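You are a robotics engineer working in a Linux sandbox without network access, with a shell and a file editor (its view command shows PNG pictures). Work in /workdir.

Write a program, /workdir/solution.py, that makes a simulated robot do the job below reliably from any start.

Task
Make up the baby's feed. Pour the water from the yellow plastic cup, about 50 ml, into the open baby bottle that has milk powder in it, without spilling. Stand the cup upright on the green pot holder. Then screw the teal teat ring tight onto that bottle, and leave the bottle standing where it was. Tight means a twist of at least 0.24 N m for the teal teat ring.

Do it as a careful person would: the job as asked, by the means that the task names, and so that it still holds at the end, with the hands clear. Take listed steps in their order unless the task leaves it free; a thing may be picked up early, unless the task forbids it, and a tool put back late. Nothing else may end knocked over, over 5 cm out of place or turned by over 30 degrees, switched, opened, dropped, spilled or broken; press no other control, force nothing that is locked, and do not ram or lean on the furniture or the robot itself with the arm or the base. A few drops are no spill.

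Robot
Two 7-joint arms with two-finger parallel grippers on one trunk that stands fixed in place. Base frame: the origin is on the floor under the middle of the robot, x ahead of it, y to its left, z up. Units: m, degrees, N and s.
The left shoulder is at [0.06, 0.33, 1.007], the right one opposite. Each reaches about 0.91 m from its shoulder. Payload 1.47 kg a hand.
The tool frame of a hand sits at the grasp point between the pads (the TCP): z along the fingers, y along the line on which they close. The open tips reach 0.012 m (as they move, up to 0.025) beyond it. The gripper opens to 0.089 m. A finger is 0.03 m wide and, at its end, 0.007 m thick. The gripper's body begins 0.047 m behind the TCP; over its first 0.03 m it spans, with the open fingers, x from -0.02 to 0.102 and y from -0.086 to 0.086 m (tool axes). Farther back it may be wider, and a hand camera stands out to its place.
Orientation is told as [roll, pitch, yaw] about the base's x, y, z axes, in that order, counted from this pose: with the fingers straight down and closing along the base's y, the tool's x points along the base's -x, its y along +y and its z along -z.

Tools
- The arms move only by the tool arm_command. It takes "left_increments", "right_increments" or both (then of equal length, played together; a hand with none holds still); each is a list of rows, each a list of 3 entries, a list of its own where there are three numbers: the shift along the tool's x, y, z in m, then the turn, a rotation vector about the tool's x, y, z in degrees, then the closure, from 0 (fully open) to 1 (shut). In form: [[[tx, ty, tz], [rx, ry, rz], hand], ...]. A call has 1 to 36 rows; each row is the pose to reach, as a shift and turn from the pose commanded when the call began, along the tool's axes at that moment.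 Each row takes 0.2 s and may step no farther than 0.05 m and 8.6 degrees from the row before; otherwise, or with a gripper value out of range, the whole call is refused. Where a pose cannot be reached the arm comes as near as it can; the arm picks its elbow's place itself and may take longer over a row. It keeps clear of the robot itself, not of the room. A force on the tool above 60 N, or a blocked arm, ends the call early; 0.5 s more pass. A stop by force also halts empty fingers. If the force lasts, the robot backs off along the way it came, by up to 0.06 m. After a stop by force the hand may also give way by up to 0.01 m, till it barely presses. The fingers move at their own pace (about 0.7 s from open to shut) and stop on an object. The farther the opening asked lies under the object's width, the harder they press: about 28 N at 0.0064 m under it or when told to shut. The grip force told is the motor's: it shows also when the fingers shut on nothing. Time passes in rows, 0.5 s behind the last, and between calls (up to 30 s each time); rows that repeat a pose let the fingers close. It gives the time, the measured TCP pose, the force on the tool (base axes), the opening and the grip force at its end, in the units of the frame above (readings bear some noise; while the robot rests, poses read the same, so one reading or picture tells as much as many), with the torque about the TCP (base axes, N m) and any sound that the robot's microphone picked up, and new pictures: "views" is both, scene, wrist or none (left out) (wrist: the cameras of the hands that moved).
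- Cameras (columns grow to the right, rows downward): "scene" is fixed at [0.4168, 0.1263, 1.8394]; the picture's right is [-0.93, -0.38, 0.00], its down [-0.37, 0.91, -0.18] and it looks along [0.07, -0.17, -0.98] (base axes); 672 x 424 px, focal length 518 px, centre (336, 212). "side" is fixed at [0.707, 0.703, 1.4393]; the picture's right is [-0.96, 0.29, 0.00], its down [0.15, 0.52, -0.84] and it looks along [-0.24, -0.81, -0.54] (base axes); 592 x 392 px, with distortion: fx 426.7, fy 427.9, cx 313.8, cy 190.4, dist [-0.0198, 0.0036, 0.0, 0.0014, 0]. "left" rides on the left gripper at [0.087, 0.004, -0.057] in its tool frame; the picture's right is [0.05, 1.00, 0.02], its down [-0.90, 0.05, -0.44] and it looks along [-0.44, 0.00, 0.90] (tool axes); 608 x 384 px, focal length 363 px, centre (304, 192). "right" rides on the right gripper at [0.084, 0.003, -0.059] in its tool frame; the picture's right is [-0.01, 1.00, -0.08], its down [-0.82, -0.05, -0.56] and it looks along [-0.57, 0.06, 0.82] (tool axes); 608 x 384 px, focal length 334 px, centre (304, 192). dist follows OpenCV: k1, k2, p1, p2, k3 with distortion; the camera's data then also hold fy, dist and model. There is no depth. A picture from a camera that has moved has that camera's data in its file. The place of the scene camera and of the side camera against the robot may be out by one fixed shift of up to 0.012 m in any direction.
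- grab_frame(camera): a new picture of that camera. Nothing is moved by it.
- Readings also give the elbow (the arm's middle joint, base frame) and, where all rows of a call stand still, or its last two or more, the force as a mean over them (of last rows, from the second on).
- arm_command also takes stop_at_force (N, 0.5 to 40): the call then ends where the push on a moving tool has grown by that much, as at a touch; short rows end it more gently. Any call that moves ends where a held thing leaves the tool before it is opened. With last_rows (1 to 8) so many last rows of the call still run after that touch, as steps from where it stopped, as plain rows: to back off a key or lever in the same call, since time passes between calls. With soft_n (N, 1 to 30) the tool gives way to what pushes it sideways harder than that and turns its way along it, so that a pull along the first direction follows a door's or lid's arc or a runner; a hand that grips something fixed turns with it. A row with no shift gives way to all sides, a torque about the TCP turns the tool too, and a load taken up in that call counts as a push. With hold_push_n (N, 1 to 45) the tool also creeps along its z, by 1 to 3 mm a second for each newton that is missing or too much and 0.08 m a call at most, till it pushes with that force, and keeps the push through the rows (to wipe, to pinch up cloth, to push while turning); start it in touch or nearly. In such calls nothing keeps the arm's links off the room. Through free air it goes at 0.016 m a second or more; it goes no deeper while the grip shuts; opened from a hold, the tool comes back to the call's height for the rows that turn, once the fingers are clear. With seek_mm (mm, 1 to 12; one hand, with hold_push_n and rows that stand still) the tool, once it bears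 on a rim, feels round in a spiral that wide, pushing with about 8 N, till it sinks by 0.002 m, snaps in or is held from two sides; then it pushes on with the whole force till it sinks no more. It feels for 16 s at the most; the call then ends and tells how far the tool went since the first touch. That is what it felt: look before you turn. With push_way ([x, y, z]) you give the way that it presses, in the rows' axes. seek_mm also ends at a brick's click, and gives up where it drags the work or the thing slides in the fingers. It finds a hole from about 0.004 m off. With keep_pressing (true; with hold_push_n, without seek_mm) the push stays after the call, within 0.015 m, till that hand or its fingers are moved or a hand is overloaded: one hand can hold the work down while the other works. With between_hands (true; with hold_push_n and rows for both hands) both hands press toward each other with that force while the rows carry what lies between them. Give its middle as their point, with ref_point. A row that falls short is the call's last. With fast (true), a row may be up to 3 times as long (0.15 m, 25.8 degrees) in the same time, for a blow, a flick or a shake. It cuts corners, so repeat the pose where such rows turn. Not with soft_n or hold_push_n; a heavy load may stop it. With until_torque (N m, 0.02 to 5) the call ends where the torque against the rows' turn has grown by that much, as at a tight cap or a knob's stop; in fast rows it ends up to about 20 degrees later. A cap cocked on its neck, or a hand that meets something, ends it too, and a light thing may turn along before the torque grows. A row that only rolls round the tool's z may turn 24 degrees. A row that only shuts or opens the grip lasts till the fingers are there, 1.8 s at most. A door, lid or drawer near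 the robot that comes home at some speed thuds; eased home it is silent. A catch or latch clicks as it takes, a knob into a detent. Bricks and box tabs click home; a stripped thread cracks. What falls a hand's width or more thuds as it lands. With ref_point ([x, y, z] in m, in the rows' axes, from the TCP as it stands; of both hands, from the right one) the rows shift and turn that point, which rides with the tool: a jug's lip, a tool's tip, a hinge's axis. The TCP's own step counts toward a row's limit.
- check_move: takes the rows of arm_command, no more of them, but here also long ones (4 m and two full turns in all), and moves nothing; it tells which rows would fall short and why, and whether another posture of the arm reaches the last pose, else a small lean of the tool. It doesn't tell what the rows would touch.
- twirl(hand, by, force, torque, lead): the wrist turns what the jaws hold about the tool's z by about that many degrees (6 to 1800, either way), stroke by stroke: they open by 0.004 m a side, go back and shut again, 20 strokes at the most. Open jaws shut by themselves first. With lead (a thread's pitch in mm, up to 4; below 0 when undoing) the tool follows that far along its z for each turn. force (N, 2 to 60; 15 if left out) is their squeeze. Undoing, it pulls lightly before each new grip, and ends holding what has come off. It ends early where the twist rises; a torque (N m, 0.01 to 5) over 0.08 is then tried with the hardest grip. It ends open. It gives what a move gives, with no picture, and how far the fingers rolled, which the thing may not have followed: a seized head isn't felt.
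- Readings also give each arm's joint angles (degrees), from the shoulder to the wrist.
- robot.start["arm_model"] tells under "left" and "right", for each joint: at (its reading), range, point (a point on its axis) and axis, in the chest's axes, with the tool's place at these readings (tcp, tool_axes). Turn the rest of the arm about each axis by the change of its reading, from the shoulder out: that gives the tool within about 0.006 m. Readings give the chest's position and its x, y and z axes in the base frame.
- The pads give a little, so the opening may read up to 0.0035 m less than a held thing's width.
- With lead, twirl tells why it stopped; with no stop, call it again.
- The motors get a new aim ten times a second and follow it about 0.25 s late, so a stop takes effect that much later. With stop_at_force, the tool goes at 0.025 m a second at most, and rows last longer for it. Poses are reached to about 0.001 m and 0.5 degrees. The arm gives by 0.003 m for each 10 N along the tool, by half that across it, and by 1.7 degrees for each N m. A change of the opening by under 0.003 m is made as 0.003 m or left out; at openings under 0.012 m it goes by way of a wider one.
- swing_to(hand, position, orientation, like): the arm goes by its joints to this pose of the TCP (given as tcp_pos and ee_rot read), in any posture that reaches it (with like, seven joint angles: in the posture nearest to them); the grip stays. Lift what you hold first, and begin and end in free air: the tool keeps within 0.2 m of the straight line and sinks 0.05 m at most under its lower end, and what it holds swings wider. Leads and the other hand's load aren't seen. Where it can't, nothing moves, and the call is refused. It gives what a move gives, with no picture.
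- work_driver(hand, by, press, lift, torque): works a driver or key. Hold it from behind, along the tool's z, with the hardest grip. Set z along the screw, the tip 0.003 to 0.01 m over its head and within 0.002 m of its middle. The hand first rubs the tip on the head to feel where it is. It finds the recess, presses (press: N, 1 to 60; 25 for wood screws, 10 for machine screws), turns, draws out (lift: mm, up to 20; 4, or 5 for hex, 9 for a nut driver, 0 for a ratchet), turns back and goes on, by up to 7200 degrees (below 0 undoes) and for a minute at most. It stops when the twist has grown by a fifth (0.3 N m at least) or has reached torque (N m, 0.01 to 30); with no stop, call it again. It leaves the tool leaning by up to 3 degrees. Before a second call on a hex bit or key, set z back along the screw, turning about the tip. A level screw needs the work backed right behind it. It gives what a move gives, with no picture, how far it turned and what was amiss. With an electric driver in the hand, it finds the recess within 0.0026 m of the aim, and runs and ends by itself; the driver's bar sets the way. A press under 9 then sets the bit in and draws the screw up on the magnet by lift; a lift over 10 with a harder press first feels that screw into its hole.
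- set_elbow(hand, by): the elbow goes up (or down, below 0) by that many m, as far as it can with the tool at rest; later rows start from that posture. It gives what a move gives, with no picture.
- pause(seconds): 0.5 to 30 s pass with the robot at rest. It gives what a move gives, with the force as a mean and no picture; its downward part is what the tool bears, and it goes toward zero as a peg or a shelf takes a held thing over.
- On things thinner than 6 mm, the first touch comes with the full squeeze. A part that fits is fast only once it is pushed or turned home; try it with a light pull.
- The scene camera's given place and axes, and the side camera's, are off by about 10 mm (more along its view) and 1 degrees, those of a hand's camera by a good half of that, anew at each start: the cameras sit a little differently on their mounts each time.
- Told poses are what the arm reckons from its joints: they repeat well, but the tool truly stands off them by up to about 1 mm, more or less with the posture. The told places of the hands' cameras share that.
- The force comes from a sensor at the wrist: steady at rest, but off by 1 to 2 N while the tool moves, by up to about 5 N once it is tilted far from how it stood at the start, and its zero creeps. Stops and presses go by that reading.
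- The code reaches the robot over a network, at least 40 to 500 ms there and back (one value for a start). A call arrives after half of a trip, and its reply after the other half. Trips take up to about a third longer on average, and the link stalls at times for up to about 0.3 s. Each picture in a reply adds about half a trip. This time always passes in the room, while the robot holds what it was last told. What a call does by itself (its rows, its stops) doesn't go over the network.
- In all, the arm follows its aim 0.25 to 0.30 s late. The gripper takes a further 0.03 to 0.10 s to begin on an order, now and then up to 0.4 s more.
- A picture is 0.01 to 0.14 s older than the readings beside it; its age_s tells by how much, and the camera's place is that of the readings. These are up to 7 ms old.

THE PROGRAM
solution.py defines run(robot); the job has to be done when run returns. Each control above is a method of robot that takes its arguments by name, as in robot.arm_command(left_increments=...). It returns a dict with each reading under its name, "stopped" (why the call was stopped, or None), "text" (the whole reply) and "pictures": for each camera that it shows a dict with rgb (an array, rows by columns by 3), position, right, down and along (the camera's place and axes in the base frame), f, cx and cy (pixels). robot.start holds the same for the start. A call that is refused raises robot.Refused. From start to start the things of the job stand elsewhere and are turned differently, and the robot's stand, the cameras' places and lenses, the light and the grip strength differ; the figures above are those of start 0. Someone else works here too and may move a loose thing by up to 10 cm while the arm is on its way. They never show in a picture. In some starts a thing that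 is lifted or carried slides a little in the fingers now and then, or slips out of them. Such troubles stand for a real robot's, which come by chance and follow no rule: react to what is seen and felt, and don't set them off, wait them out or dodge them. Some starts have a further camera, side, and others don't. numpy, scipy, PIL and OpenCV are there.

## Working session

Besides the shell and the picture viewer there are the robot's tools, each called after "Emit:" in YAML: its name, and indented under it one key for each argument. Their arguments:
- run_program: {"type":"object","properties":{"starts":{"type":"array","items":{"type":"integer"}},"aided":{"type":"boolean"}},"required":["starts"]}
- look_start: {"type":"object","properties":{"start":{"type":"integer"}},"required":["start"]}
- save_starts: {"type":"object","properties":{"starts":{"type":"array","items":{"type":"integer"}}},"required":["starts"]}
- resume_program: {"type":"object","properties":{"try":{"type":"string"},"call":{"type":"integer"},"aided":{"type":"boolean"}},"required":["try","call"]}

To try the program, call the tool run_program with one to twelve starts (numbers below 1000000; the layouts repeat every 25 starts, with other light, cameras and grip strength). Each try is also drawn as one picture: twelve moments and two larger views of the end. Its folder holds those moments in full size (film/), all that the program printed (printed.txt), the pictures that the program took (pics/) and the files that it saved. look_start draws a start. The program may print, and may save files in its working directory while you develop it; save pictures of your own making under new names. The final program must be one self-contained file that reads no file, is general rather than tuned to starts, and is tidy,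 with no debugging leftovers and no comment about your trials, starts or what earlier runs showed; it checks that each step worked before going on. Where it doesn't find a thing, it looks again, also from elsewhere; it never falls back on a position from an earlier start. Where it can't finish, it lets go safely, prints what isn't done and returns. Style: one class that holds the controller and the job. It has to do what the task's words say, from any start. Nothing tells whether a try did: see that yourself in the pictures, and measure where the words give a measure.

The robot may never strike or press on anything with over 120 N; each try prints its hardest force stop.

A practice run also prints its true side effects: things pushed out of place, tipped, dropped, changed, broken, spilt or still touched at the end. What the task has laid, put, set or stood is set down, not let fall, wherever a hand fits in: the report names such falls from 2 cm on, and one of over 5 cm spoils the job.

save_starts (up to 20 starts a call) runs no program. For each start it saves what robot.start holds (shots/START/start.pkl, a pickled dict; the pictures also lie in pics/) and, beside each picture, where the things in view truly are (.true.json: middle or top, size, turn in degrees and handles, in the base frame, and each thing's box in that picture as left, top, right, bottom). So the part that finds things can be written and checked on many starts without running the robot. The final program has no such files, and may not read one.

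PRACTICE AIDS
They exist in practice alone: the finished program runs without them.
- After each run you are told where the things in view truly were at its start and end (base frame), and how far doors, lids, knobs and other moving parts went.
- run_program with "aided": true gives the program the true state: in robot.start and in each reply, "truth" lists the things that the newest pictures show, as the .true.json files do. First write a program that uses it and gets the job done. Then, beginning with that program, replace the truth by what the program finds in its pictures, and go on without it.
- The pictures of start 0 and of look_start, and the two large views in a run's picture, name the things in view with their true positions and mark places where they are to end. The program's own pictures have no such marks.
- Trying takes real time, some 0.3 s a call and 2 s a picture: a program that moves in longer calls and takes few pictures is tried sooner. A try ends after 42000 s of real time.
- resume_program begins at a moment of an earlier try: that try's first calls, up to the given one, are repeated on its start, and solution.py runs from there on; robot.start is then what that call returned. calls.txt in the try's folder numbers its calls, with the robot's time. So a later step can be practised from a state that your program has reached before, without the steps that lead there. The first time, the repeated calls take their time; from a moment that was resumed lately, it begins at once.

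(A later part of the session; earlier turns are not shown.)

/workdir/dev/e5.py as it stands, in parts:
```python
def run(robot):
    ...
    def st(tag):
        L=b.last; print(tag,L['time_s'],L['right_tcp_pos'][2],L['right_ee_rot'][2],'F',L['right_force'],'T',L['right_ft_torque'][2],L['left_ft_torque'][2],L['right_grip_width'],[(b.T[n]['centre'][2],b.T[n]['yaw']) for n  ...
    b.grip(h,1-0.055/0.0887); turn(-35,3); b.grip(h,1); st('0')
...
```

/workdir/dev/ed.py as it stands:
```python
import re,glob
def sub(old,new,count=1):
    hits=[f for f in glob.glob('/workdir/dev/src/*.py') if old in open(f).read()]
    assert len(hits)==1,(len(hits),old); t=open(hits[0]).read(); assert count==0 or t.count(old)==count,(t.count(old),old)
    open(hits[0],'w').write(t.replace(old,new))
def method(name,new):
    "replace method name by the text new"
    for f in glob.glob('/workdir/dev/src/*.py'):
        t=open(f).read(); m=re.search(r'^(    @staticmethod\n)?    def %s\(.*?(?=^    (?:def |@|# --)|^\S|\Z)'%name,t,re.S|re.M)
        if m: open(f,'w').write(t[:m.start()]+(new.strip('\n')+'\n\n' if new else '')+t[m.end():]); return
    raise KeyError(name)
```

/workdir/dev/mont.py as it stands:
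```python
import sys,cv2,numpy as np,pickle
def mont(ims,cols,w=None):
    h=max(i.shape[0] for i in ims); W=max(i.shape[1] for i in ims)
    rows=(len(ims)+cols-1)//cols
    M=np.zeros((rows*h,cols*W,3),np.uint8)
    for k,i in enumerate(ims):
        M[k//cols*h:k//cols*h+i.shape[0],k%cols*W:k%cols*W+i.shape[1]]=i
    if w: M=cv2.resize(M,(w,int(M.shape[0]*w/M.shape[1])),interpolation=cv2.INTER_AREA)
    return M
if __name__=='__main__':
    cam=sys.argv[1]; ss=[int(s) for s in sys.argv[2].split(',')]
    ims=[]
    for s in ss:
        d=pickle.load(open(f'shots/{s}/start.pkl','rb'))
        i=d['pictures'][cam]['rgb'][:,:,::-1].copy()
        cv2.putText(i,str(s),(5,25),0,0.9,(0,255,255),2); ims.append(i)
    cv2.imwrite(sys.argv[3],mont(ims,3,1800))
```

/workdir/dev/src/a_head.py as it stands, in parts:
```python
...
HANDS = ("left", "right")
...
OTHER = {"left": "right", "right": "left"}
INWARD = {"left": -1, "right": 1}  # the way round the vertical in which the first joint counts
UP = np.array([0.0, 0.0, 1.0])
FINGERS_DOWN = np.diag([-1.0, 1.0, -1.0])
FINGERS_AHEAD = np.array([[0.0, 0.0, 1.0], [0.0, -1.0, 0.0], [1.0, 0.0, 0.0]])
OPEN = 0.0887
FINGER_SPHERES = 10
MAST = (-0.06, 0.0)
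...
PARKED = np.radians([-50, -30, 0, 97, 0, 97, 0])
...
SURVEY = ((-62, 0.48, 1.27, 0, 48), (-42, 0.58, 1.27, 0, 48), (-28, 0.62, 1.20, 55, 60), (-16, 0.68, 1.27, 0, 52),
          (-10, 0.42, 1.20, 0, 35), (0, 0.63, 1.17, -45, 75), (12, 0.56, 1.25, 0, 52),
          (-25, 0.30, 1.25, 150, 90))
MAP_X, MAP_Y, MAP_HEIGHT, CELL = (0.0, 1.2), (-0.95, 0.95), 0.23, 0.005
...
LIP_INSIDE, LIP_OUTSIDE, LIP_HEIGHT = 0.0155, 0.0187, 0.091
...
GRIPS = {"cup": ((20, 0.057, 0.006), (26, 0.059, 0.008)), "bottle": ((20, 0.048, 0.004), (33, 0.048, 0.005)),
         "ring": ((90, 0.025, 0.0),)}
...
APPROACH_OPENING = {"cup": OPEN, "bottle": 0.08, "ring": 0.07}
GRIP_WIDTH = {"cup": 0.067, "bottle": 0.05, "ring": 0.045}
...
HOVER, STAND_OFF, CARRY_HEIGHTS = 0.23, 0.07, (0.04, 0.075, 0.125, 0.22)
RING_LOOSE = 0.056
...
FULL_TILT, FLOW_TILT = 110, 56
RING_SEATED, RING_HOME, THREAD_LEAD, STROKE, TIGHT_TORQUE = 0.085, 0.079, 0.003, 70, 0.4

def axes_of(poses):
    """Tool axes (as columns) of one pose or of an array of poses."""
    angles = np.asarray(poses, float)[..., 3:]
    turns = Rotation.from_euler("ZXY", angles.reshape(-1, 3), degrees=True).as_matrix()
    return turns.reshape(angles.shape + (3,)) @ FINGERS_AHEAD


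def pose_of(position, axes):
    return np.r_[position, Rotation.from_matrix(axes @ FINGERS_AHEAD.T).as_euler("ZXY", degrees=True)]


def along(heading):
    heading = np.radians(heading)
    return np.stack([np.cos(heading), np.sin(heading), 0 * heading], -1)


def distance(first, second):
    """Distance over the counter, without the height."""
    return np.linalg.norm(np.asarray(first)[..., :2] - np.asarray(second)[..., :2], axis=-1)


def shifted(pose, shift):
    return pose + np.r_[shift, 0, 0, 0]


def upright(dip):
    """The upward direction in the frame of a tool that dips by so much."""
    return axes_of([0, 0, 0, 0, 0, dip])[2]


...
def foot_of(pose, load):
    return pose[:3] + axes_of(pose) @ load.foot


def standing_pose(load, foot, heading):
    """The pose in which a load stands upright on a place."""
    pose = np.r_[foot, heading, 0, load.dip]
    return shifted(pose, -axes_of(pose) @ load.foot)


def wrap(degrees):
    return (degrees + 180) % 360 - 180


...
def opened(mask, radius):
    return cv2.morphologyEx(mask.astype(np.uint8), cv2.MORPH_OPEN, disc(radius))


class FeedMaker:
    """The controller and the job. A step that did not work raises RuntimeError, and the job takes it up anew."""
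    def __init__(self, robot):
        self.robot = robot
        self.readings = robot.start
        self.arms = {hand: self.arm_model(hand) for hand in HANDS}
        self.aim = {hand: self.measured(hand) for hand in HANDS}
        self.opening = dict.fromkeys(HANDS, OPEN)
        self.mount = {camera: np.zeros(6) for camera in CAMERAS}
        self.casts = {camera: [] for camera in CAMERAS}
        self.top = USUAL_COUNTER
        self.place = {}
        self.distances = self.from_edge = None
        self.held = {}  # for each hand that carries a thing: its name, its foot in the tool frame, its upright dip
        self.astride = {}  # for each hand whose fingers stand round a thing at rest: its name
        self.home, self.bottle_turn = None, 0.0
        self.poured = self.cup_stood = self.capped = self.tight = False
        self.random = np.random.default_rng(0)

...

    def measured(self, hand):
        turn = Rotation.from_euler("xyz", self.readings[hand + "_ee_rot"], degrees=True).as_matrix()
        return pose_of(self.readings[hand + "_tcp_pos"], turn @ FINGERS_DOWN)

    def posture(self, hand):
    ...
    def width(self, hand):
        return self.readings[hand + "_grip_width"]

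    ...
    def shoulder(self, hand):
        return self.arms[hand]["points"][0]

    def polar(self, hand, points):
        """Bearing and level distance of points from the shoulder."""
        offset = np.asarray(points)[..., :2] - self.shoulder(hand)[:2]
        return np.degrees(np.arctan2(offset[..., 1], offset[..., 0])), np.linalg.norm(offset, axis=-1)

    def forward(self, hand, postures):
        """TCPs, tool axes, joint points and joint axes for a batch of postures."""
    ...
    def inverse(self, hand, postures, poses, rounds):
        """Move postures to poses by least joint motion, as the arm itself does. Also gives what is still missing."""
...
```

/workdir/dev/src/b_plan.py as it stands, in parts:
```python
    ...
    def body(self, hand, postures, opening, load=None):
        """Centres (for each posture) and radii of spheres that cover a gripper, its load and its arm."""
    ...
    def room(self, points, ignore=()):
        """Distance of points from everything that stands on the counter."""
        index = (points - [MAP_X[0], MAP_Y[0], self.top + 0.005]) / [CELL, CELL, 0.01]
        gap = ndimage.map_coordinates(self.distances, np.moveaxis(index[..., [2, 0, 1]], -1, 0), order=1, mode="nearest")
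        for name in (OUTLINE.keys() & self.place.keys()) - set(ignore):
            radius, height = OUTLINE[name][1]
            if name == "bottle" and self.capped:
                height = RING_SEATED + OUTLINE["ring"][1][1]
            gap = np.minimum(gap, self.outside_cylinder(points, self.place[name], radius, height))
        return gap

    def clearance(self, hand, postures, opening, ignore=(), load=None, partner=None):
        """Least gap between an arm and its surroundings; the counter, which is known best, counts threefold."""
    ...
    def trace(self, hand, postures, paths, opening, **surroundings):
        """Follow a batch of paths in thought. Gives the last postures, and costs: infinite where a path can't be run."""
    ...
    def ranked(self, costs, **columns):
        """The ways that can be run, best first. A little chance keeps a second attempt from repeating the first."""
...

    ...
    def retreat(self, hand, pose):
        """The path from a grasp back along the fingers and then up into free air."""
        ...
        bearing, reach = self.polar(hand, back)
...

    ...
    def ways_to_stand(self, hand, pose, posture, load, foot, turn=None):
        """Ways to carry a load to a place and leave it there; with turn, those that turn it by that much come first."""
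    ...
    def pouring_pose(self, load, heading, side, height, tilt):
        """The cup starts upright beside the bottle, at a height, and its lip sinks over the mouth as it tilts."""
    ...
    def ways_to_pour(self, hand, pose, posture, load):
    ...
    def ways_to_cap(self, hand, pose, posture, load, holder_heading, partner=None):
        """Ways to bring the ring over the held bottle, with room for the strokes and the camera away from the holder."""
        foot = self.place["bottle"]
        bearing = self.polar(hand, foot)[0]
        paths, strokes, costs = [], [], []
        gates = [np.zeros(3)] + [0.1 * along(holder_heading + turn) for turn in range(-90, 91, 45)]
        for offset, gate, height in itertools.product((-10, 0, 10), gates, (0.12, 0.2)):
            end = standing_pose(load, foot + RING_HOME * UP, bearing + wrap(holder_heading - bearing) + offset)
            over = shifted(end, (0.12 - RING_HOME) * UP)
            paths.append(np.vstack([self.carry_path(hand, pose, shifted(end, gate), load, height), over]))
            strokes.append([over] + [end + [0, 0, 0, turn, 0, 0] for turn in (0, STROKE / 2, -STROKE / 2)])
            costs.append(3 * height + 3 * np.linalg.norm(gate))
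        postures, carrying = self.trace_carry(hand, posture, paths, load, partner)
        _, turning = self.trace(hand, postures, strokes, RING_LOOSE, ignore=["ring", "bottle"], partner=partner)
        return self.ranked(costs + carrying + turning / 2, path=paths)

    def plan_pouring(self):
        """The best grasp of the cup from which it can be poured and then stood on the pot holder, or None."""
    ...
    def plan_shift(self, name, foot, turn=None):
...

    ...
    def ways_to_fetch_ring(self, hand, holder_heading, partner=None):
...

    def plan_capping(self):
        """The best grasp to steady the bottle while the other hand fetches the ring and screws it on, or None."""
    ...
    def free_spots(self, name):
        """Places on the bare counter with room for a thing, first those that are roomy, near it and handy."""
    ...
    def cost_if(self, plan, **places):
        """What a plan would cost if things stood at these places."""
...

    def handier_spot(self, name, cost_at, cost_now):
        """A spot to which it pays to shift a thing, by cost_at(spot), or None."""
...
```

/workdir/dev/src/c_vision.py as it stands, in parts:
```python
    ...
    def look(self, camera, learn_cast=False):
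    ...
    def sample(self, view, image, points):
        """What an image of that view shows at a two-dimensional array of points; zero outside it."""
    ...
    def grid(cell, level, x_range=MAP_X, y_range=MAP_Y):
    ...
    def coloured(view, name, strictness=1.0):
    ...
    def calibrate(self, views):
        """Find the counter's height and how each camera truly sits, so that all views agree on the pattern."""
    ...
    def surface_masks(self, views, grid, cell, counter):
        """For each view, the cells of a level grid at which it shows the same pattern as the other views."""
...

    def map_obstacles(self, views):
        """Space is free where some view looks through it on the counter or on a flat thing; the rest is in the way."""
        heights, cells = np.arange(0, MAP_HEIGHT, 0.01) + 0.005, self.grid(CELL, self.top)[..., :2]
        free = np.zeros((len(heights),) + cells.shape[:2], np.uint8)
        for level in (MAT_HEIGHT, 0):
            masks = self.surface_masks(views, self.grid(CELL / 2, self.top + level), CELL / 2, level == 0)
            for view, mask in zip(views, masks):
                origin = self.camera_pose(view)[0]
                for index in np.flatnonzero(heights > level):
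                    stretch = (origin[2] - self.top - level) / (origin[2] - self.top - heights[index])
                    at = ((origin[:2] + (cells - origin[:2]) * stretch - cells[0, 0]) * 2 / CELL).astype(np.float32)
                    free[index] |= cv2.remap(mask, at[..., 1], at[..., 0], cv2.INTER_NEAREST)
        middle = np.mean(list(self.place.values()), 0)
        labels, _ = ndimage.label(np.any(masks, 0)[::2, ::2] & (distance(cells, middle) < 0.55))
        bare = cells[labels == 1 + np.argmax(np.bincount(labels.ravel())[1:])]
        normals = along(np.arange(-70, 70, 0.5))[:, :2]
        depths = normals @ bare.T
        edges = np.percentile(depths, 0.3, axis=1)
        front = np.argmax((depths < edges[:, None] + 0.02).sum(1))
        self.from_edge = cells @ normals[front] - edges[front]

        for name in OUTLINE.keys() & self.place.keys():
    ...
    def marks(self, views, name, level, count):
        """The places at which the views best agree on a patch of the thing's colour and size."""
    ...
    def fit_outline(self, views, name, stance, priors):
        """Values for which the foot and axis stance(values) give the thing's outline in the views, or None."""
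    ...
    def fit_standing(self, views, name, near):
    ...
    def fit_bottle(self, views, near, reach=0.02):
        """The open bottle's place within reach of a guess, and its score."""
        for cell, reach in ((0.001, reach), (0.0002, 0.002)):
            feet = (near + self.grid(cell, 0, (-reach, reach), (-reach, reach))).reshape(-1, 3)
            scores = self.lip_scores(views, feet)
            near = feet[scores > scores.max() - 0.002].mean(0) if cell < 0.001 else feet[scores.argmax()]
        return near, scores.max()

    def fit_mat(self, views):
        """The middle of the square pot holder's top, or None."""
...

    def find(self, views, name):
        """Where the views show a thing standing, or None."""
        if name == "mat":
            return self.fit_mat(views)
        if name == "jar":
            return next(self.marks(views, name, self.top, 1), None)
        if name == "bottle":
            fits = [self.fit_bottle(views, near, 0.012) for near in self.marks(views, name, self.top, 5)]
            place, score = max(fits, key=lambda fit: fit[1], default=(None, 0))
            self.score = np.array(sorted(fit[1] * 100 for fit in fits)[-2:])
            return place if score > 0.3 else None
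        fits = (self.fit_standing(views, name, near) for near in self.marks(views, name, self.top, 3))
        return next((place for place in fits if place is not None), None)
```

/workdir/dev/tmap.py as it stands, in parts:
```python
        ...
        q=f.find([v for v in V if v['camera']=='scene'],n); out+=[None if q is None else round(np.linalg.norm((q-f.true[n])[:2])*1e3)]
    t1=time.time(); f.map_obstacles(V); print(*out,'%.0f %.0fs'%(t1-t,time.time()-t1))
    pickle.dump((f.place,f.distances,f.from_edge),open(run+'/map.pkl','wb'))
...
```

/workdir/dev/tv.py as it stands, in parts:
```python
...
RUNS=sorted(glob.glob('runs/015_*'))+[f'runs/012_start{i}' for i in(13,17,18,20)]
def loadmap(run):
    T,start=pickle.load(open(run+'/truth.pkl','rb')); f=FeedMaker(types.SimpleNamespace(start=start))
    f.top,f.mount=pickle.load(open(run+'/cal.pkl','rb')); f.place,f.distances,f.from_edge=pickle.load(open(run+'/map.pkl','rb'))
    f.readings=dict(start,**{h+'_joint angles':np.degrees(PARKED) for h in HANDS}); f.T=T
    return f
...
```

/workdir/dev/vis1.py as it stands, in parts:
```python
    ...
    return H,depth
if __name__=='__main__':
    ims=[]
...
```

```bash
cd /workdir/dev/src
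cat > d_motion.py <<'E'
    # ---------------------------------------------------------------- motion

    def follow(self, hand, poses, **options):
        """Run poses as rows. True if a stop that the options ask for ended them; any other stop is an error."""
        for first in range(0, len(poses), MOST_ROWS):
            chunk, start = np.array(poses[first:first + MOST_ROWS]), self.aim[hand]
            shifts = (chunk[:, :3] - start[:3]) @ axes_of(start)
            turns = Rotation.from_matrix(axes_of(start).T @ axes_of(chunk)).as_rotvec(degrees=True)
            rows = [[shift, turn, 1 - self.opening[hand] / OPEN] for shift, turn in zip(shifts.tolist(), turns.tolist())]
            self.readings = self.robot.arm_command(**{hand + "_increments": rows}, **options)
            stopped = self.readings["stopped"]
            short = np.linalg.norm(self.measured(hand)[:3] - chunk[-1, :3]) > 0.01
            self.aim[hand] = self.measured(hand) if stopped or short else chunk[-1]
            self.check_load(hand)
            if stopped and options:
                return True
            if stopped or short:
                raise RuntimeError(f"the {hand} arm did not get there: {stopped or 'it fell short'}")
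        return False

    def move(self, hand, waypoints, speed=0.2, spin=35, **options):
        """Go straight from waypoint to waypoint, easing in and out."""
        start, poses = self.aim[hand].copy(), []
        start[3] = waypoints[0][3] + wrap(start[3] - waypoints[0][3])
        for end in waypoints:
            change = end - start
            seconds = 1.5 * max(np.linalg.norm(change[:3]) / speed, np.abs(change[3:]).sum() / spin)
            count = int(np.ceil(seconds / ROW_SECONDS))
            poses += [start + change * share ** 2 * (3 - 2 * share) for share in np.linspace(0, 1, count + 1)[1:]]
            start = end
        return self.follow(hand, poses, **options)

    def grip(self, hand, opening):
        self.opening[hand] = opening
        self.follow(hand, [self.aim[hand]])

    def squeeze(self, hand, name):
        self.grip(hand, GRIP_WIDTH[name] - SQUEEZE)
        if not self.gripping(hand, name):
            self.readings = self.robot.pause(seconds=0.7)
        if not self.gripping(hand, name):
            raise RuntimeError(f"the {hand} fingers closed to {self.width(hand):.3f} m, which is not the {name}")

    def gripping(self, hand, name):
        return -SQUEEZE + 0.003 < self.width(hand) - GRIP_WIDTH[name] < 0.007

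    def check_load(self, hand):
        if hand in self.held and not self.gripping(hand, self.held[hand].name):
            self.astride[hand] = self.held.pop(hand).name
            raise RuntimeError(f"the {self.astride[hand]} slipped out of the {hand} hand")

    def touch_down(self, hand, level, early=0.006, beyond=0.025):
        """Lower the TCP till it bears on something at about that level. An early touch has to repeat itself."""
        last = np.inf
        for _ in range(4):
            lowest = shifted(self.aim[hand], (level - beyond - self.aim[hand][2]) * UP)
            count = int((self.aim[hand][2] - lowest[2]) / 0.002) + 1
            if not self.follow(hand, np.linspace(self.aim[hand], lowest, count + 1)[1:], stop_at_force=TOUCH_FORCE):
                raise RuntimeError(f"the {hand} hand felt nothing under its load")
            if self.aim[hand][2] < level + early or last - self.aim[hand][2] < 0.0015:
                return
            last = self.aim[hand][2]

    def swing(self, hand, posture, stride=80):
        """Go to a posture by the joints, in stages short enough to keep the arm on that very way."""
        start = self.posture(hand)
        count = int(np.ceil(np.degrees(np.abs(posture - start).max()) / stride - 0.01))
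        for stage in np.linspace(start, posture, count + 1)[1:]:
            (tcp,), (tool,), _, _ = self.forward(hand, stage)
            angles = Rotation.from_matrix(tool @ FINGERS_DOWN).as_euler("xyz", degrees=True)
            self.readings = self.robot.swing_to(hand=hand, position=tcp.tolist(), orientation=angles.tolist(),
                                                like=np.degrees(stage).tolist())
            self.aim[hand] = self.measured(hand) if self.readings["stopped"] else pose_of(tcp, tool)
            if self.readings["stopped"]:
                raise RuntimeError(f"the {hand} arm was stopped: {self.readings['stopped']}")

    def routes(self, hand, goal):
        """Clear ways for an empty hand to a posture, straight or through raised postures, best first."""
        start = self.posture(hand)
        raised = [np.r_[base[0], lean, 0, PARKED[3], wrist] for base in (start, goal) for lean in (PARKED[1], 0)
                  for wrist in (start[4:], goal[4:], PARKED[4:])]
        vias = [[]] + [[via] for via in raised] + [list(pair) for pair in itertools.product(raised[:6], raised[6:])]
        costs = []
        for via in vias:
            stops = np.array([start, *via, goal])
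            postures = np.linspace(stops[:-1], stops[1:], 25).reshape(-1, 7)
            gaps = self.clearance(hand, postures, OPEN)
            rising = self.forward(hand, postures)[1][:, 2, 2].max()
            cost = np.abs(np.diff(stops, axis=0)).max(1).sum() + 0.3 * len(via) + 10 * max(0, rising)
            clear = gaps.min() >= min(0.03, gaps[0] - 0.003, gaps[-1] - 0.003)
            costs.append(cost + 100 * max(0, 0.07 - gaps.min()) if clear else np.inf)
        return self.ranked(np.array(costs), via=vias)

    def travel(self, hand, goal):
        for stride in (80, 50, 35):
            routes = self.routes(hand, goal)
            try:
                for posture in [*routes[0].via, goal] if routes else []:
                    self.swing(hand, posture, stride)
            except self.robot.Refused:
                continue
            if np.degrees(np.abs(self.posture(hand) - goal).max()) < 25:
                return
        raise RuntimeError(f"the {hand} arm found no clear way")

E
cat > e_job.py <<'E'
    # ---------------------------------------------------------------- looking

    def sweep(self, hand, middle, offset):
        """Pictures of the counter round the work from one hand, taken high over it."""
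        views, inward = [], INWARD[hand]
        toward = min(inward * self.polar(hand, middle)[0], 48) + offset
        for bearing, reach, height, turn, dip in SURVEY:
            bearing += toward
            x, y, _ = self.shoulder(hand) + reach * along(inward * bearing)
            pose = np.array([x, y, height, inward * (bearing + turn), 0, dip])
            try:
                self.swing(hand, self.inverse(hand, np.radians([bearing, 0, 0, 90, 0, 60, -turn]), pose, 30)[0][0], 180)
            except self.robot.Refused:
                continue
            views.append(self.look(hand, learn_cast=True))
        self.swing(hand, PARKED, 180)
        return views

    def survey(self):
        """With both hands empty, find the things and the obstacles; each time from somewhat other places."""
        for hand in HANDS:
            self.swing(hand, PARKED, 180)
        views = [self.look("scene", learn_cast=True)]
        seen = [self.fit_mat(views), *self.marks(views, "ring", self.top, 1)]
        seen = [place for place in seen if place is not None] or [np.array([np.mean(MAP_X), 0, 0])]
        offset = self.random.uniform(-12, 4) if self.surveys else 0
        self.surveys += 1
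        for hand in HANDS:
            views += self.sweep(hand, np.mean(seen, 0), offset)
        self.calibrate(views)
        places = {name: self.find(views, name) for name in ("cup", "bottle", "ring", "mat", "jar")}
        self.place = {name: place for name, place in places.items() if place is not None}
        self.map_obstacles(views, np.mean(seen, 0))
        needed = {"cup", "bottle", "mat"} | (set() if self.capped else {"ring"})
        if needed - self.place.keys():
            raise RuntimeError("not seen standing: " + ", ".join(sorted(needed - self.place.keys())))
        if not self.bottle_shifted:
            self.home = self.place["bottle"]

    def check(self, views, name, tolerance=0.012):
        """Take over where fresh views show a thing, unless it has gone from its place."""
        place = self.refit(views, name, self.place[name])
        if place is None or distance(place, self.place[name]) > tolerance:
            raise RuntimeError(f"the {name} is not where it was expected")
        self.place[name] = place

    def ways_to_watch(self, hand, target):
        """Postures from which this hand's camera sees a point past the other arm."""
        other = OTHER[hand]
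        bearing = self.polar(hand, target)[0]
        options = np.array(list(itertools.product(range(-60, 61, 20), (40, 55, 70), (0.3, 0.4, 0.5, 0.65))))
        eyes = np.array([target - far * axes_of([0, 0, 0, bearing + turn, 0, slope])[:, 2]
                         for turn, slope, far in options])
        poses = np.c_[eyes, bearing + options[:, 0], np.zeros(len(eyes)), options[:, 1] - 22]
        poses[:, :3] -= axes_of(poses) @ CAMERA_ON_HAND
        seeds = [[INWARD[hand] * self.polar(hand, eye)[0], 0, 0, 100, 0, 30, 0] for eye in eyes]
        postures, costs = self.trace(hand, self.inverse(hand, np.radians(seeds), poses, 25)[0], poses[:, None], OPEN)
        costs[self.clearance(hand, postures, OPEN) < 0.06] = np.inf
        sight = np.linspace(target, eyes, 30)[2:]
        centres, radii = self.body(other, self.posture(other), self.width(other), self.held.get(other))
        gaps = (cdist(sight.reshape(-1, 3), centres[0]) - radii).min(1).reshape(sight.shape[:2]).min(0)
        costs += 100 * np.maximum(0, 0.04 - gaps) + 3 * options[:, 2] + 0.2 * (postures[:, [2, 4, 6]] ** 2).sum(1)
        return self.ranked(costs, posture=postures)

    def watch(self, hand, name):
        """Find a thing again with the free hand and the scene camera. True if it is still at its place."""
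        before, views = self.place[name], [self.look("scene")]
        place = None
        for way in self.ways_to_watch(hand, before + (name == "bottle") * LIP_HEIGHT * UP)[:12:4]:
            self.travel(hand, way.posture)
            views.append(self.look(hand))
            place = self.refit(views, name, before)
            place = self.find(views, name) if place is None else place
            if place is not None:
                break
        self.travel(hand, PARKED)
        if place is None:
            raise RuntimeError(f"the {name} is out of sight")
        self.place[name] = place
        return distance(place, before) < 0.01

    def measure_cup(self, hand):
        """See how the cup sits in the fingers. Gives the view."""
        load, view = self.held[hand], self.look(hand)
        pivot = load.foot @ upright(load.dip)

        def stance(values):
            axis = upright(load.dip + values[3])
            return load.foot + pivot * (axis - upright(load.dip)) + values[:3], axis

        self.update_load(hand, [view], stance, (0.01, 0.001, 0.01, 5))
        return view

    def measure_ring(self, hand, cameras):
        load = self.held[hand]
        self.update_load(hand, [self.look(camera) for camera in cameras],
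                         lambda values: (load.foot + values[:3], upright(load.dip + values[3])), (0.004, 0.001, 0.003, 2))

    def update_load(self, hand, views, stance, priors):
        load, pose = self.held[hand], self.measured(hand)

        def in_room(values):
            foot, axis = stance(values)
            return pose[:3] + axes_of(pose) @ foot, axes_of(pose) @ axis

        values = self.fit_outline(views, load.name, in_room, np.array(priors))
        if values is None:
            raise RuntimeError(f"the {load.name} is not seen in the {hand} hand")
        load.foot, load.dip = stance(values)[0], load.dip + values[3]

    # ---------------------------------------------------------------- handling

    @staticmethod
    def first(ways, purpose):
        if not ways or ways[0] is None:
            raise RuntimeError("there is no clear way to " + purpose)
        return ways[0]

    def state(self, hand):
        """Pose, posture and load of a hand that carries something, as plans begin with them."""
        pose, bearing = self.aim[hand].copy(), self.polar(hand, self.aim[hand])[0]
        pose[3] = bearing + wrap(pose[3] - bearing)
        return pose, self.posture(hand), self.held[hand]

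    def grasp(self, way):
        hand, name = way.hand, way.load.name
        self.travel(hand, way.entry)
        self.grip(hand, APPROACH_OPENING[name])
        if np.isinf(self.trace(hand, self.posture(hand), [way.path], self.opening[hand], ignore=[name])[1][0]):
            raise RuntimeError(f"the {hand} arm cannot go on to the {name} from this posture")
        self.move(hand, way.path[:2])
        self.check([self.look(hand)], name)
        end = standing_pose(way.load, self.place[name], way.path[-1, 3])
        self.astride[hand] = name
        if self.move(hand, self.retreat(hand, end)[1::-1], 0.06, stop_at_force=8):
            raise RuntimeError(f"the {hand} hand touched something on its way to the {name}")
        self.squeeze(hand, name)

    def pick(self, way):
        self.grasp(way)
        del self.astride[way.hand]
        self.held[way.hand] = way.load

    def release(self, hand):
        """Open the fingers and draw them back. Gives a view of what they let go, taken on the way out."""
        self.grip(hand, APPROACH_OPENING[self.astride[hand]])
        _, back, hover = self.retreat(hand, self.aim[hand])
        self.move(hand, [back], 0.08)
        del self.astride[hand]
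        view = self.look(hand)
        self.move(hand, [hover])
        return view

    def carry(self, hand, path):
        self.move(hand, path, 0.15, 30)

    def bring_over(self, hand, foot, turn=None):
        ways = self.ways_to_stand(hand, *self.state(hand), foot, turn)
        self.carry(hand, self.first(ways, "put the " + self.held[hand].name + " down").path)

    def set_down(self, hand, foot):
        """Lower the load on a place under it, let go, and see that it stands there."""
        load = self.held[hand]
        if load.name == "cup":
            self.measure_cup(hand)
        end = standing_pose(load, foot, self.aim[hand][3])
        self.move(hand, [shifted(end, 0.025 * UP)], 0.1)
        self.touch_down(hand, end[2])
        self.astride[hand], self.place[load.name] = self.held.pop(hand).name, foot
        self.check([self.release(hand)], load.name, 0.025)

    def shift(self, name, foot, turn=0.0):
        """Stand a thing elsewhere, turned by about that much."""
        way = self.first([self.plan_shift(name, foot, turn)], "move the " + name)
        self.pick(way)
        self.bottle_shifted |= name == "bottle"
        self.bring_over(way.hand, foot, turn)
        if name == "bottle":
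            self.bottle_turn += wrap(self.aim[way.hand][3] - way.path[-1, 3])
        self.set_down(way.hand, foot)
        self.travel(way.hand, PARKED)

    def clear_hands(self):
        """Put down what is carried, let go of what is held, and park the arms."""
        for hand in sorted(HANDS, key=lambda hand: -self.aim[hand][2]):
            if hand in self.held:
                self.put_aside(hand)
            elif hand in self.astride:
                self.release(hand)
            elif self.aim[hand][2] < self.top + HOVER - 0.01:
                self.move(hand, self.retreat(hand, shifted(self.aim[hand], STAND_OFF * axes_of(self.aim[hand])[:, 2]))[2:])
            self.travel(hand, PARKED)

    def put_aside(self, hand):
        load = self.held[hand]
        spots = [self.place["mat"]] if load.name == "cup" and self.poured else []
        for spot in itertools.chain(spots, itertools.islice(self.free_spots(load.name), 12)):
            if self.ways_to_stand(hand, *self.state(hand), spot):
                self.bring_over(hand, spot)
                return self.set_down(hand, spot)
        raise RuntimeError(f"there is no place to put the {load.name}")

    # ---------------------------------------------------------------- the job

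    def make_handy(self, pouring, capping):
        """Bring the bottle to where the hands can work on it, unless they can where it is. True if they now can."""
        def cost_at(spot):
            cost = self.cost_if(self.plan_capping, bottle=spot, cup=self.place["mat"]) if capping else 0
            return cost + (self.cost_if(self.plan_pouring, bottle=spot) if pouring and np.isfinite(cost) else 0)

        cost_now = cost_at(self.place["bottle"])
        spot = self.handier_spot("bottle", cost_at, cost_now)
        if spot is not None:
            self.shift("bottle", spot)
        return spot is not None or np.isfinite(cost_now)

    def pour(self):
        if not self.make_handy(True, True) and not self.make_handy(True, False):
            spot = self.handier_spot("cup", lambda spot: 0, np.inf)
            self.shift("cup", self.first([spot], "bring the cup and the bottle together"))
            self.make_handy(True, False)
        grasp = self.first([self.plan_pouring()], "pour")
        hand = grasp.hand
        self.pick(grasp)
        for _ in range(3):
            way = self.first(self.ways_to_pour(hand, *self.state(hand)), "pour")
            self.carry(hand, way.path)
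            if self.watch(OTHER[hand], "bottle"):
                return self.empty_cup(hand, way.option)
        raise RuntimeError("the bottle does not stay at its place")

    def tilt_to(self, hand, option, tilt, rate):
        """Tilt the cup about its lip at up to so many degrees a second."""
        now = side_tilt(self.aim[hand], option[0])
        self.move(hand, [self.pouring_pose(self.held[hand], *option, now)], 0.04, 10)
        shares = np.linspace(0, 1, int(1.5 * abs(tilt - now) / rate / ROW_SECONDS) + 2)[1:]
        self.follow(hand, [self.pouring_pose(self.held[hand], *option, now + (tilt - now) * share ** 2 * (3 - 2 * share))
                           for share in shares])

    def empty_cup(self, hand, option):
        try:
            self.measure_cup(hand)
            for tilt, rate in POURING:
                width = self.width(hand)
                self.tilt_to(hand, option, tilt, rate)
                if tilt <= FLOW_TILT or abs(self.width(hand) - width) > 0.0005:
                    self.measure_cup(hand)
            self.readings = self.robot.pause(seconds=3)
        finally:
            if hand in self.held:
                self.tilt_to(hand, option, 0, 25)
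        self.measure_cup(hand)
        self.poured = True

    def stand_cup(self):
        if not self.holder("cup"):
            self.pick(self.first([self.plan_shift("cup", self.place["mat"])], "move the cup"))
        hand = self.holder("cup")
        for _ in range(3):
            self.bring_over(hand, self.place["mat"])
            if self.watch(OTHER[hand], "mat"):
                break
        self.set_down(hand, self.place["mat"])
        self.travel(hand, PARKED)

    def cap(self):
        self.make_handy(False, True)
        hold = self.first([self.plan_capping()], "screw the ring on")
        holder, hand, heading = hold.hand, OTHER[hold.hand], hold.path[-1, 3]
        self.grasp(hold)
        self.check([self.look(holder)], "bottle")
        self.pick(self.first(self.ways_to_fetch_ring(hand, heading), "fetch the ring"))
        self.carry(hand, self.first(self.ways_to_cap(hand, *self.state(hand), heading), "bring the ring").path)
        self.seat(hand)
        self.screw(hand)
        self.release(hand)
        self.travel(hand, PARKED)
        self.check([self.release(holder)], "bottle")
        self.travel(holder, PARKED)

    def seat(self, hand):
        """Lower the ring over the neck till it rests on the thread."""
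        load, heading, foot = self.held[hand], self.aim[hand][3], self.place["bottle"]
        self.measure_ring(hand, [hand])
        for offset in [np.zeros(3)] + [0.0018 * along(heading + turn) for turn in (0, 180, 90, 270)]:
            self.move(hand, [standing_pose(load, foot + (LIP_HEIGHT + 0.008) * UP, heading)], 0.05)
            self.measure_ring(hand, HANDS)
            self.move(hand, [standing_pose(load, foot + offset + (LIP_HEIGHT + 0.005) * UP, heading)], 0.03)
            self.touch_down(hand, standing_pose(load, foot + RING_SEATED * UP, heading)[2], 0.003, 0.008)
            if foot_of(self.aim[hand], load)[2] - foot[2] < RING_SEATED + 0.003:
                del self.place["ring"], self.held[hand]
                self.astride[hand], self.capped = "ring", True
                return
        raise RuntimeError("the ring does not go down over the neck")

    def twist(self, hand):
        self.readings = self.robot.pause(seconds=0.5)
        return self.readings[hand + "_ft_torque"][2]

    def screw(self, hand):
        """Turn the ring down its thread, stroke by stroke, till it resists with the wanted twist."""
        middle = np.r_[self.place["bottle"][:2], self.top + RING_SEATED + GRIPS["ring"][0][1], self.aim[hand][3], 0, 90]
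        turned = 0.0

        def threaded(pose, angle):
            return pose - [0, 0, THREAD_LEAD * angle / 360, angle, 0, 0]

        while turned < 4 * 360:
            self.grip(hand, RING_LOOSE)
            start = middle + [0, 0, -min(THREAD_LEAD * turned / 360, RING_SEATED - RING_HOME), STROKE / 2, 0, 0]
            self.move(hand, [start], spin=40)
            slack = self.twist(hand)
            self.squeeze(hand, "ring")
            resisted = self.follow(hand, np.linspace(start, threaded(start, STROKE), 15)[1:], until_torque=0.3)
            while resisted and wrap(start[3] - self.aim[hand][3]) < STROKE:
                self.follow(hand, [threaded(self.aim[hand], angle) for angle in (1.5, 3)])
                if self.twist(hand) - slack > TIGHT_TORQUE:
                    if turned < 360:
                        raise RuntimeError("the ring jams high on the thread")
                    self.tight = True
                    return
            turned += wrap(start[3] - self.aim[hand][3])
        raise RuntimeError("the ring does not come tight")

    def cup_on_mat(self):
        return not self.holder("cup") and distance(self.place["cup"], self.place["mat"]) < 0.04

    def work(self):
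        """Do, in order, the steps that are still open."""
        self.survey()
        if not self.poured:
            self.pour()
        if not self.cup_on_mat():
            self.cup_stood = False
            self.stand_cup()
        self.cup_stood = True
        if not self.tight:
            self.cap()
        for _ in range(3):
            if distance(self.place["bottle"], self.home) < 0.01:
                self.bottle_shifted = False
                return
            self.shift("bottle", self.home, -self.bottle_turn)
        raise RuntimeError("the bottle is not back at its place")

    def run(self):
        for attempt in range(ATTEMPTS + 1):
            try:
                if self.distances is not None:
                    self.clear_hands()
                if attempt < ATTEMPTS:
                    self.work()
                break
            except (RuntimeError, self.robot.Refused) as trouble:
                print("Trouble:", trouble)
        steps = {"pouring the water": self.poured, "standing the cup on the pot holder": self.cup_stood,
                 "screwing the ring tight": self.tight, "putting the bottle back": not self.bottle_shifted}
        undone = [step for step, done in steps.items() if not done]
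        print("Not done: " + ", ".join(undone) if undone else "The feed is made up.")


def run(robot):
    FeedMaker(robot).run()
E
cd /workdir; cat > /tmp/e.py <<'E'
import sys; sys.path.insert(0,'dev')
from ed import *
sub('''FINGER_SPHERES = 10''','''MOST_ROWS, ROW_SECONDS = 36, 0.2
SQUEEZE, TOUCH_FORCE = 0.016, 4.0
CAMERA_ON_HAND = (0.088, 0.0, -0.058)
FINGER_SPHERES = 10''')
sub('''RING_SEATED, RING_HOME''','''POURING = ((45, 18), (FLOW_TILT, 10), (66, 6), (74, 5), (82, 5), (90, 6), (FULL_TILT, 12))  # (tilt, degrees a second)
ATTEMPTS = 6
RING_SEATED, RING_HOME''')
sub('''        self.home, self.bottle_turn = None, 0.0
''','''        self.surveys = 0
        self.home, self.bottle_shifted, self.bottle_turn = None, False, 0.0
''')
sub('''        now = side_tilt(self.aim[hand], option[0])
''','''        now = abs(self.aim[hand][4])
''')
sub('''def pose_of(position, axes):
    return np.r_[position, Rotation.from_matrix(axes @ FINGERS_AHEAD.T).as_euler("ZXY", degrees=True)]
''','''def pose_of(position, axes, like=np.zeros(6)):
    """The pose with these tool axes; of its two spellings, the one whose roll is on the same side of 90 as like's."""
    heading, roll, dip = Rotation.from_matrix(axes @ FINGERS_AHEAD.T).as_euler("ZXY", degrees=True)
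    if abs(like[4]) > 60 and abs(wrap(heading - like[3])) > 90:
        heading, roll, dip = wrap(np.array([heading + 180, 180 - roll, dip + 180]))
    return np.r_[position, heading, roll, dip]
''')
sub('''    def measured(self, hand):''','''    def measured(self, hand, like=np.zeros(6)):''')
sub('turn @ FINGERS_DOWN)\n','turn @ FINGERS_DOWN, like)\n')
sub('self.measured(hand) if stopped or short','self.measured(hand, chunk[-1]) if stopped or short')
sub('def map_obstacles(self, views):','def map_obstacles(self, views, middle):')
sub('''        middle = np.mean(list(self.place.values()), 0)
''','')
sub('''            for view, mask in zip(views, masks):
''','''            for view, mask in zip(views, masks):
                if level:
                    mask |= opened(self.sample(view, self.coloured(view, "mat") * view["clear"], grid) > 0.5, 4)
''')
sub('''            masks = self.surface_masks(views, self.grid(CELL / 2, self.top + level), CELL / 2, level == 0)
''','''            grid = self.grid(CELL / 2, self.top + level)
            masks = self.surface_masks(views, grid, CELL / 2, level == 0)
''')
sub('''          (-25, 0.30, 1.25, 150, 90))''','''          (5, 0.32, 1.25, 140, 90), (-50, 0.27, 1.25, 165, 90))''')
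sub('''        if name == "bottle":
            fits = [''','''        if name == "bottle" and self.capped:
            fits = (self.refit(views, name, near - RING_HOME * UP)
                    for near in self.marks(views, "ring", self.top + RING_HOME, 3))
            return next((place for place in fits if place is not None), None)
        if name == "bottle":
            fits = [''')
sub('''    def find(self''','''    def fit_cap(self, views, near):
        """The foot of the ring on a bottle that stands near a place, or None."""
        foot = near + RING_HOME * UP
        shift = self.fit_outline(views, "ring", lambda values: (foot + values, UP), np.array([0.05, 0.05, 0.002]))
        return None if shift is None else foot + shift

    def refit(self, views, name, near):
        """Where the views show a thing standing close to a place, or None."""
        if name == "mat":
            return self.fit_mat(views)
        if name != "bottle":
            return self.fit_standing(views, name, near)
        if self.capped:
            cap = self.fit_cap(views, near)
            return None if cap is None else np.r_[cap[:2], near[2]]
        place, score = self.fit_bottle(views, near)
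        return place if score > 0.25 else None

    def find(self''')
E
python /tmp/e.py; sed -i 's/f.map_obstacles(V)/f.map_obstacles(V,(f.place["mat"]+f.place["ring"])\/2)/' dev/tmap.py; python dev/tmap.py > /dev/null
cat > dev/mock.py <<'E'
"kinematic dry run of the job on stored maps"
import sys; sys.path.insert(0,'dev')
from tv import *
import traceback
class Robot:
    class Refused(Exception): pass
    def __init__(s,f): s.f=f; s.start=f.robot.start; s.q={h:PARKED.copy() for h in HANDS}; s.w=dict.fromkeys(HANDS,OPEN); s.t=0; s.turn=0; s.n=0
    def rep(s,stopped=None):
        r={'stopped':stopped}; s.n+=1
        for h in HANDS:
            p,R,_,_=s.f.forward(h,s.q[h]); r[h+'_tcp_pos']=p[0]; r[h+'_ee_rot']=Rotation.from_matrix(R[0]@FINGERS_DOWN).as_euler('xyz',degrees=True)
            r[h+'_joint angles']=np.degrees(s.q[h]); r[h+'_grip_width']=s.w[h]; r[h+'_ft_torque']=[0,0,.6*(s.turn>10 and s.w[h]<.05)]; r[h+'_force']=[0,0,0]
        return r
    def pause(s,seconds): return s.rep()
    def swing_to(s,hand,position,orientation,like): s.q[hand]=np.radians(like); s.t+=2.5; return s.rep()
    def arm_command(s,stop_at_force=None,until_torque=None,**k):
        (key,rows),=k.items(); h=key.split('_')[0]; p,R,_,_=s.f.forward(h,s.q[h]); last=(np.zeros(3),Rotation.identity()); stop=None; assert 0<len(rows)<=36
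        for t,r,c in rows:
            Q=Rotation.from_rotvec(r,degrees=True); st=(last[1].inv()*Q).as_rotvec(degrees=True); assert np.linalg.norm(t-last[0])<=.05 and np.linalg.norm(st)<=(24 if np.abs(st[:2]).max()<.01 else 8.6),(t,r); last=(np.array(t),Q)
            pose=pose_of(p[0]+R[0]@t,R[0]@Q.as_matrix()); s.q[h]=s.f.inverse(h,s.q[h],pose,4)[0][0]; s.t+=.2
            L=s.f.held.get(h)
            if stop_at_force and L and foot_of(pose,L)[2]-s.f.top<{'ring':.0855,'cup':.012,'bottle':0}[L.name]: stop='force'; break
        w=(1-c)*OPEN; s.w[h]=w+SQUEEZE if any(abs(w+SQUEEZE-g)<1e-6 for g in GRIP_WIDTH.values()) else w; s.t+=.7
        if until_torque: s.turn+=1; stop='torque' if s.turn>10 else None
        return s.rep(stop)
def dry(run,mod=None):
    f=loadmap(run); f.robot=Robot(f); f.readings=f.robot.rep(); f.aim={h:f.measured(h) for h in HANDS}; log=[]
    if mod: mod(f)
    f.home=f.place['bottle']
    f.survey=f.look=f.measure_cup=f.measure_ring=f.glance=f.confirm=f.check_tight=lambda *a,**k:None; f.refit=lambda v,n,near:near; f.wet_share=lambda *a:0
    g0=f.grasp; f.grasp=lambda w:(log.append('%s:%s%.1f'%(w.load.name[0],w.hand[0],w.cost)),g0(w))
    e0=f.empty_cup; f.empty_cup=lambda h,o:(log.append('pour%d,%d,%.2f'%o),e0(h,o))
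    s0=f.shift; f.shift=lambda n,p,t=0:(log.append('shift %s %s'%(n,(p[:2]*100).astype(int))),s0(n,p,t))
    t=time.time()
    try: f.work(); res='OK'
    except RuntimeError as e: res='FAIL %s @%s'%(e,[x.name for x in traceback.extract_tb(e.__traceback__)][2:])
    print(run.split('start')[1],*log,'turn%d'%f.bottle_turn,res,'%ds %dcalls cpu%.0f'%(f.robot.t,f.robot.n,time.time()-t),flush=True); return f
if __name__=='__main__':
    for run in RUNS:
        if len(sys.argv)<2 or run[14:] in sys.argv: dry(run)
E
export OMP_NUM_THREADS=1; time python dev/mock.py
```

```text
1000 c:l1.1 pour-2,1,0.12 b:l2.0 r:r1.4 turn0 OK 243s 124calls cpu12
1001 shift bottle [ 42 -26] b:r3.7 c:l1.1 pour-104,-1,0.07 b:l2.1 r:r1.8 shift bottle [ 60 -26] b:l0.2 turn0 OK 301s 147calls cpu43
1002 shift bottle [54  0] b:r4.9 c:r1.6 pour-11,-1,0.04 b:l2.0 r:r1.8 shift bottle [ 70 -24] b:l0.7 turn-10 OK 297s 144calls cpu41
1003 c:r1.1 pour51,1,0.12 b:l2.0 r:r1.8 turn0 OK 230s 117calls cpu9
1004 shift bottle [52  1] b:r0.9 c:l1.5 pour-64,-1,0.07 b:l2.0 r:r1.8 shift bottle [ 78 -17] b:l1.1 turn-5 OK 296s 144calls cpu21
1005 c:r1.4 pour-23,-1,0.12 b:l2.2 r:r1.6 turn0 OK 274s 139calls cpu13
1006 shift bottle [57 13] b:l1.0 c:l2.3 pour53,1,0.04 b:r2.0 r:l1.8 shift bottle [71 51] b:l2.1 turn15 OK 315s 152calls cpu69
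1007 c:l0.9 pour15,1,0.04 b:l2.1 r:r1.4 turn0 OK 222s 113calls cpu11
1008 c:r1.1 pour80,1,0.07 b:l2.1 r:r1.8 turn0 OK 227s 115calls cpu11
1009 shift bottle [52 -8] b:r0.9 c:l1.5 pour17,1,0.04 b:l2.0 r:r1.8 shift bottle [81 -9] b:r0.4 turn0 OK 333s 166calls cpu14
1010 shift bottle [56 11] b:r2.6 c:l1.1 pour21,1,0.12 b:l2.3 r:r2.1 shift bottle [88 -3] b:r1.3 turn0 OK 306s 146calls cpu27
1024 shift bottle [60  5] b:l3.5 c:l1.5 pour47,1,0.12 b:r2.0 r:l1.8 shift bottle [71 46] b:l6.0 turn30 OK 332s 160calls cpu46
13 c:r4.1 pour138,1,0.12 b:l5.2 r:r1.4 turn0 OK 254s 127calls cpu35
17 shift bottle [ 52 -12] b:r1.7 c:l1.0 pour15,1,0.07 b:l2.0 r:r1.8 shift bottle [ 91 -15] b:r1.4 turn0 OK 301s 145calls cpu10
18 shift bottle [ 34 -34] b:r2.1 c:l1.4 pour-112,-1,0.12 turn0 FAIL there is no clear way to screw the ring on @['cap', 'first'] 115s 45calls cpu30
20 c:l1.4 pour-63,-1,0.12 b:l2.0 r:r1.4 turn0 OK 228s 114calls cpu9<string>:829: UserWarning: Gimbal lock detected. Setting third angle to zero since it is not possible to uniquely determine all angles.
<string>:831: UserWarning: Gimbal lock detected. Setting third angle to zero since it is not possible to uniquely determine all angles.
<string>:1051: UserWarning: Gimbal lock detected. Setting third angle to zero since it is not possible to uniquely determine all angles.
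<string>:890: UserWarning: Gimbal lock detected. Setting third angle to zero since it is not possible to uniquely determine all angles.
<string>:1221: UserWarning: Gimbal lock detected. Setting third angle to zero since it is not possible to uniquely determine all angles.

real	6m41.707s
user	6m36.498s
sys	0m0.222s
```

```bash
cd /workdir; wc -l dev/src/*; cat > dev/recorder.py <<'E'


import pickle, traceback, time, functools
np.set_printoptions(precision=1, suppress=True, linewidth=250)
NAMES={'cup':'plastic cup','bottle':'baby bottle','ring':'teal teat ring','jar':'milk powder jar','mat':'pot holder'}
class Spy:
    def __init__(s,robot): s.robot=robot; s.start=robot.start; s.Refused=robot.Refused; s.T={}; s.shots=[]; s.last=robot.start; s.out=open('log.txt','w'); s.raw=open('raw.txt','w')
    def log(s,*a): print('%.0f'%s.last['time_s'],*a,file=s.out,flush=True); print('#',*a,file=s.raw)
    def __getattr__(s,n):
        def call(**k):
            try: r=getattr(s.robot,n)(**k)
            except s.Refused as e: s.log('REFUSED',n,e,k.get('hand'),np.array(k.get('like',[])),s.last.get(str(k.get('hand'))+'_joint angles')); raise
            s.n=getattr(s,'count',0)+1; s.count=s.n
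            for t in r.get('truth') or []: s.T[t['name']]=t
            if n=='grab_frame':
                p=dict(r['pictures'][k['camera']]); p.update(cam=k['camera'],truth=r.get('truth'),read={a:b for a,b in s.last.items() if a not in('pictures','truth','text','arm_model')},tag=[x.name for x in traceback.extract_stack() if x.name not in('call','look','w','run','work','<listcomp>','<module>')][-3:]); s.shots.append(p)
            else:
                s.last=r; h=k.get('hand') or next((a.split('_')[0] for a in k if a.endswith('increments')),s.h); s.h=h
                print(s.n,r['time_s'],n[:5],h[0],*[r[h+x] for x in('_tcp_pos','_ee_rot','_force','_ft_torque','_grip_width','_grasp_force')],np.array(r[h+'_joint angles']).astype(int),r['stopped'] or '',file=s.raw,flush=True)
                extra={a:b for a,b in r.items() if not a.startswith(('left_','right_','chest','text','truth','pictures','time_s','stopped'))}
                if extra: s.log('EXTRA',extra)
                if n=='swing_to' and np.abs(np.array(k['like'])-r[h+'_joint angles']).max()>15: s.log('SWING OFF',h,np.array(k['like']),r[h+'_joint angles'])
            return r
        return call
    count=0; h='left'
def run(robot):
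    spy=Spy(robot); f=FeedMaker(spy); t0=time.time()
    def err(n,p): return None if p is None or NAMES[n] not in spy.T else (p[:2]-spy.T[NAMES[n]]['centre'][:2])*1e3
    def hook(name,after=None,before=None):
        g=getattr(f,name)
        def w(*a,**k):
            if before: spy.log(name,'call',spy.count,'pic',len(spy.shots),*before(*a))
            r=g(*a,**k)
            if after: spy.log(' ',name,*after(r,*a))
            return r
        setattr(f,name,w)
    def mapped(r,*a):
        if f.surveys==1:
            pickle.dump((f.top,f.mount),open('cal.pkl','wb')); pickle.dump((f.place,f.distances.astype(np.float16),f.from_edge),open('map.pkl','wb')); pickle.dump((spy.T,{k:v for k,v in robot.start.items() if k!='pictures'}),open('truth.pkl','wb'))
        return ['top %.4f'%f.top,spy.T and spy.T['milk powder jar']['foot_top_z'][0],*[x for n,p in f.place.items() for x in(n,(p[:2]*1e3).astype(int),err(n,p))]]
    def loaded(r,h,*a):
        L=f.held[h]; P=f.measured(h); t=spy.T.get(NAMES[L.name]); ax=axes_of(P)@upright(L.dip)
        return [L.name,L.foot*1e3,'dip%.1f q%.1f w%.1f'%(L.dip,f.quality,f.width(h)*1e3)]+([] if not t else ['err',(foot_of(P,L)+ax*t['size'][2]/2-t['centre'])*1e3,'tilt %.1f/%s'%(np.degrees(np.arccos(ax[2])),t['tilt'])])
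    hook('map_obstacles',mapped); hook('update_load',loaded)
    hook('refit',lambda r,v,n,near:[n,'pic',len(spy.shots)-1,None if r is None else (r-near)[:2]*1e3,'err',err(n,r),'q%.2f'%f.quality])
    hook('grasp',lambda r,w:['w%.1f'%(f.width(w.hand)*1e3)],lambda w:[w.load.name,w.hand,'%.1f'%w.cost,w.path[-1,3:],np.degrees(w.posture).astype(int)])
    hook('shift',None,lambda n,p,*a:[n,p*1e3]); hook('empty_cup',None,lambda h,o:[np.array(o)*[1,1,100]]); hook('seat',None,lambda *a:[])
    hook('touch_down',lambda r,h,z,*a:['%.1f'%((f.aim[h][2]-z)*1e3)]); hook('screw',lambda r,*a:[f.readings[spy.h+'_ft_torque'],getattr(f,'turned',None)],lambda *a:[])
    try: f.run()
    finally:
        spy.log('end real %.0f'%(time.time()-t0)); pickle.dump(spy.shots,open('shots.pkl','wb'))
E
sed -i 's/        return near, scores.max()/        self.quality = scores.max()\n        return near, scores.max()/' dev/src/c_vision.py
cat > dev/build.sh <<'E'
cd /workdir; cat dev/src/*.py > solution.py; [ "$1" = final ] || cat dev/recorder.py >> solution.py; python -m py_compile solution.py; wc -l solution.py
E
sh dev/build.sh
```

```text
  213 dev/src/a_head.py
  267 dev/src/b_plan.py
  339 dev/src/c_vision.py
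  105 dev/src/d_motion.py
  363 dev/src/e_job.py
 1287 total
1339 solution.py
```

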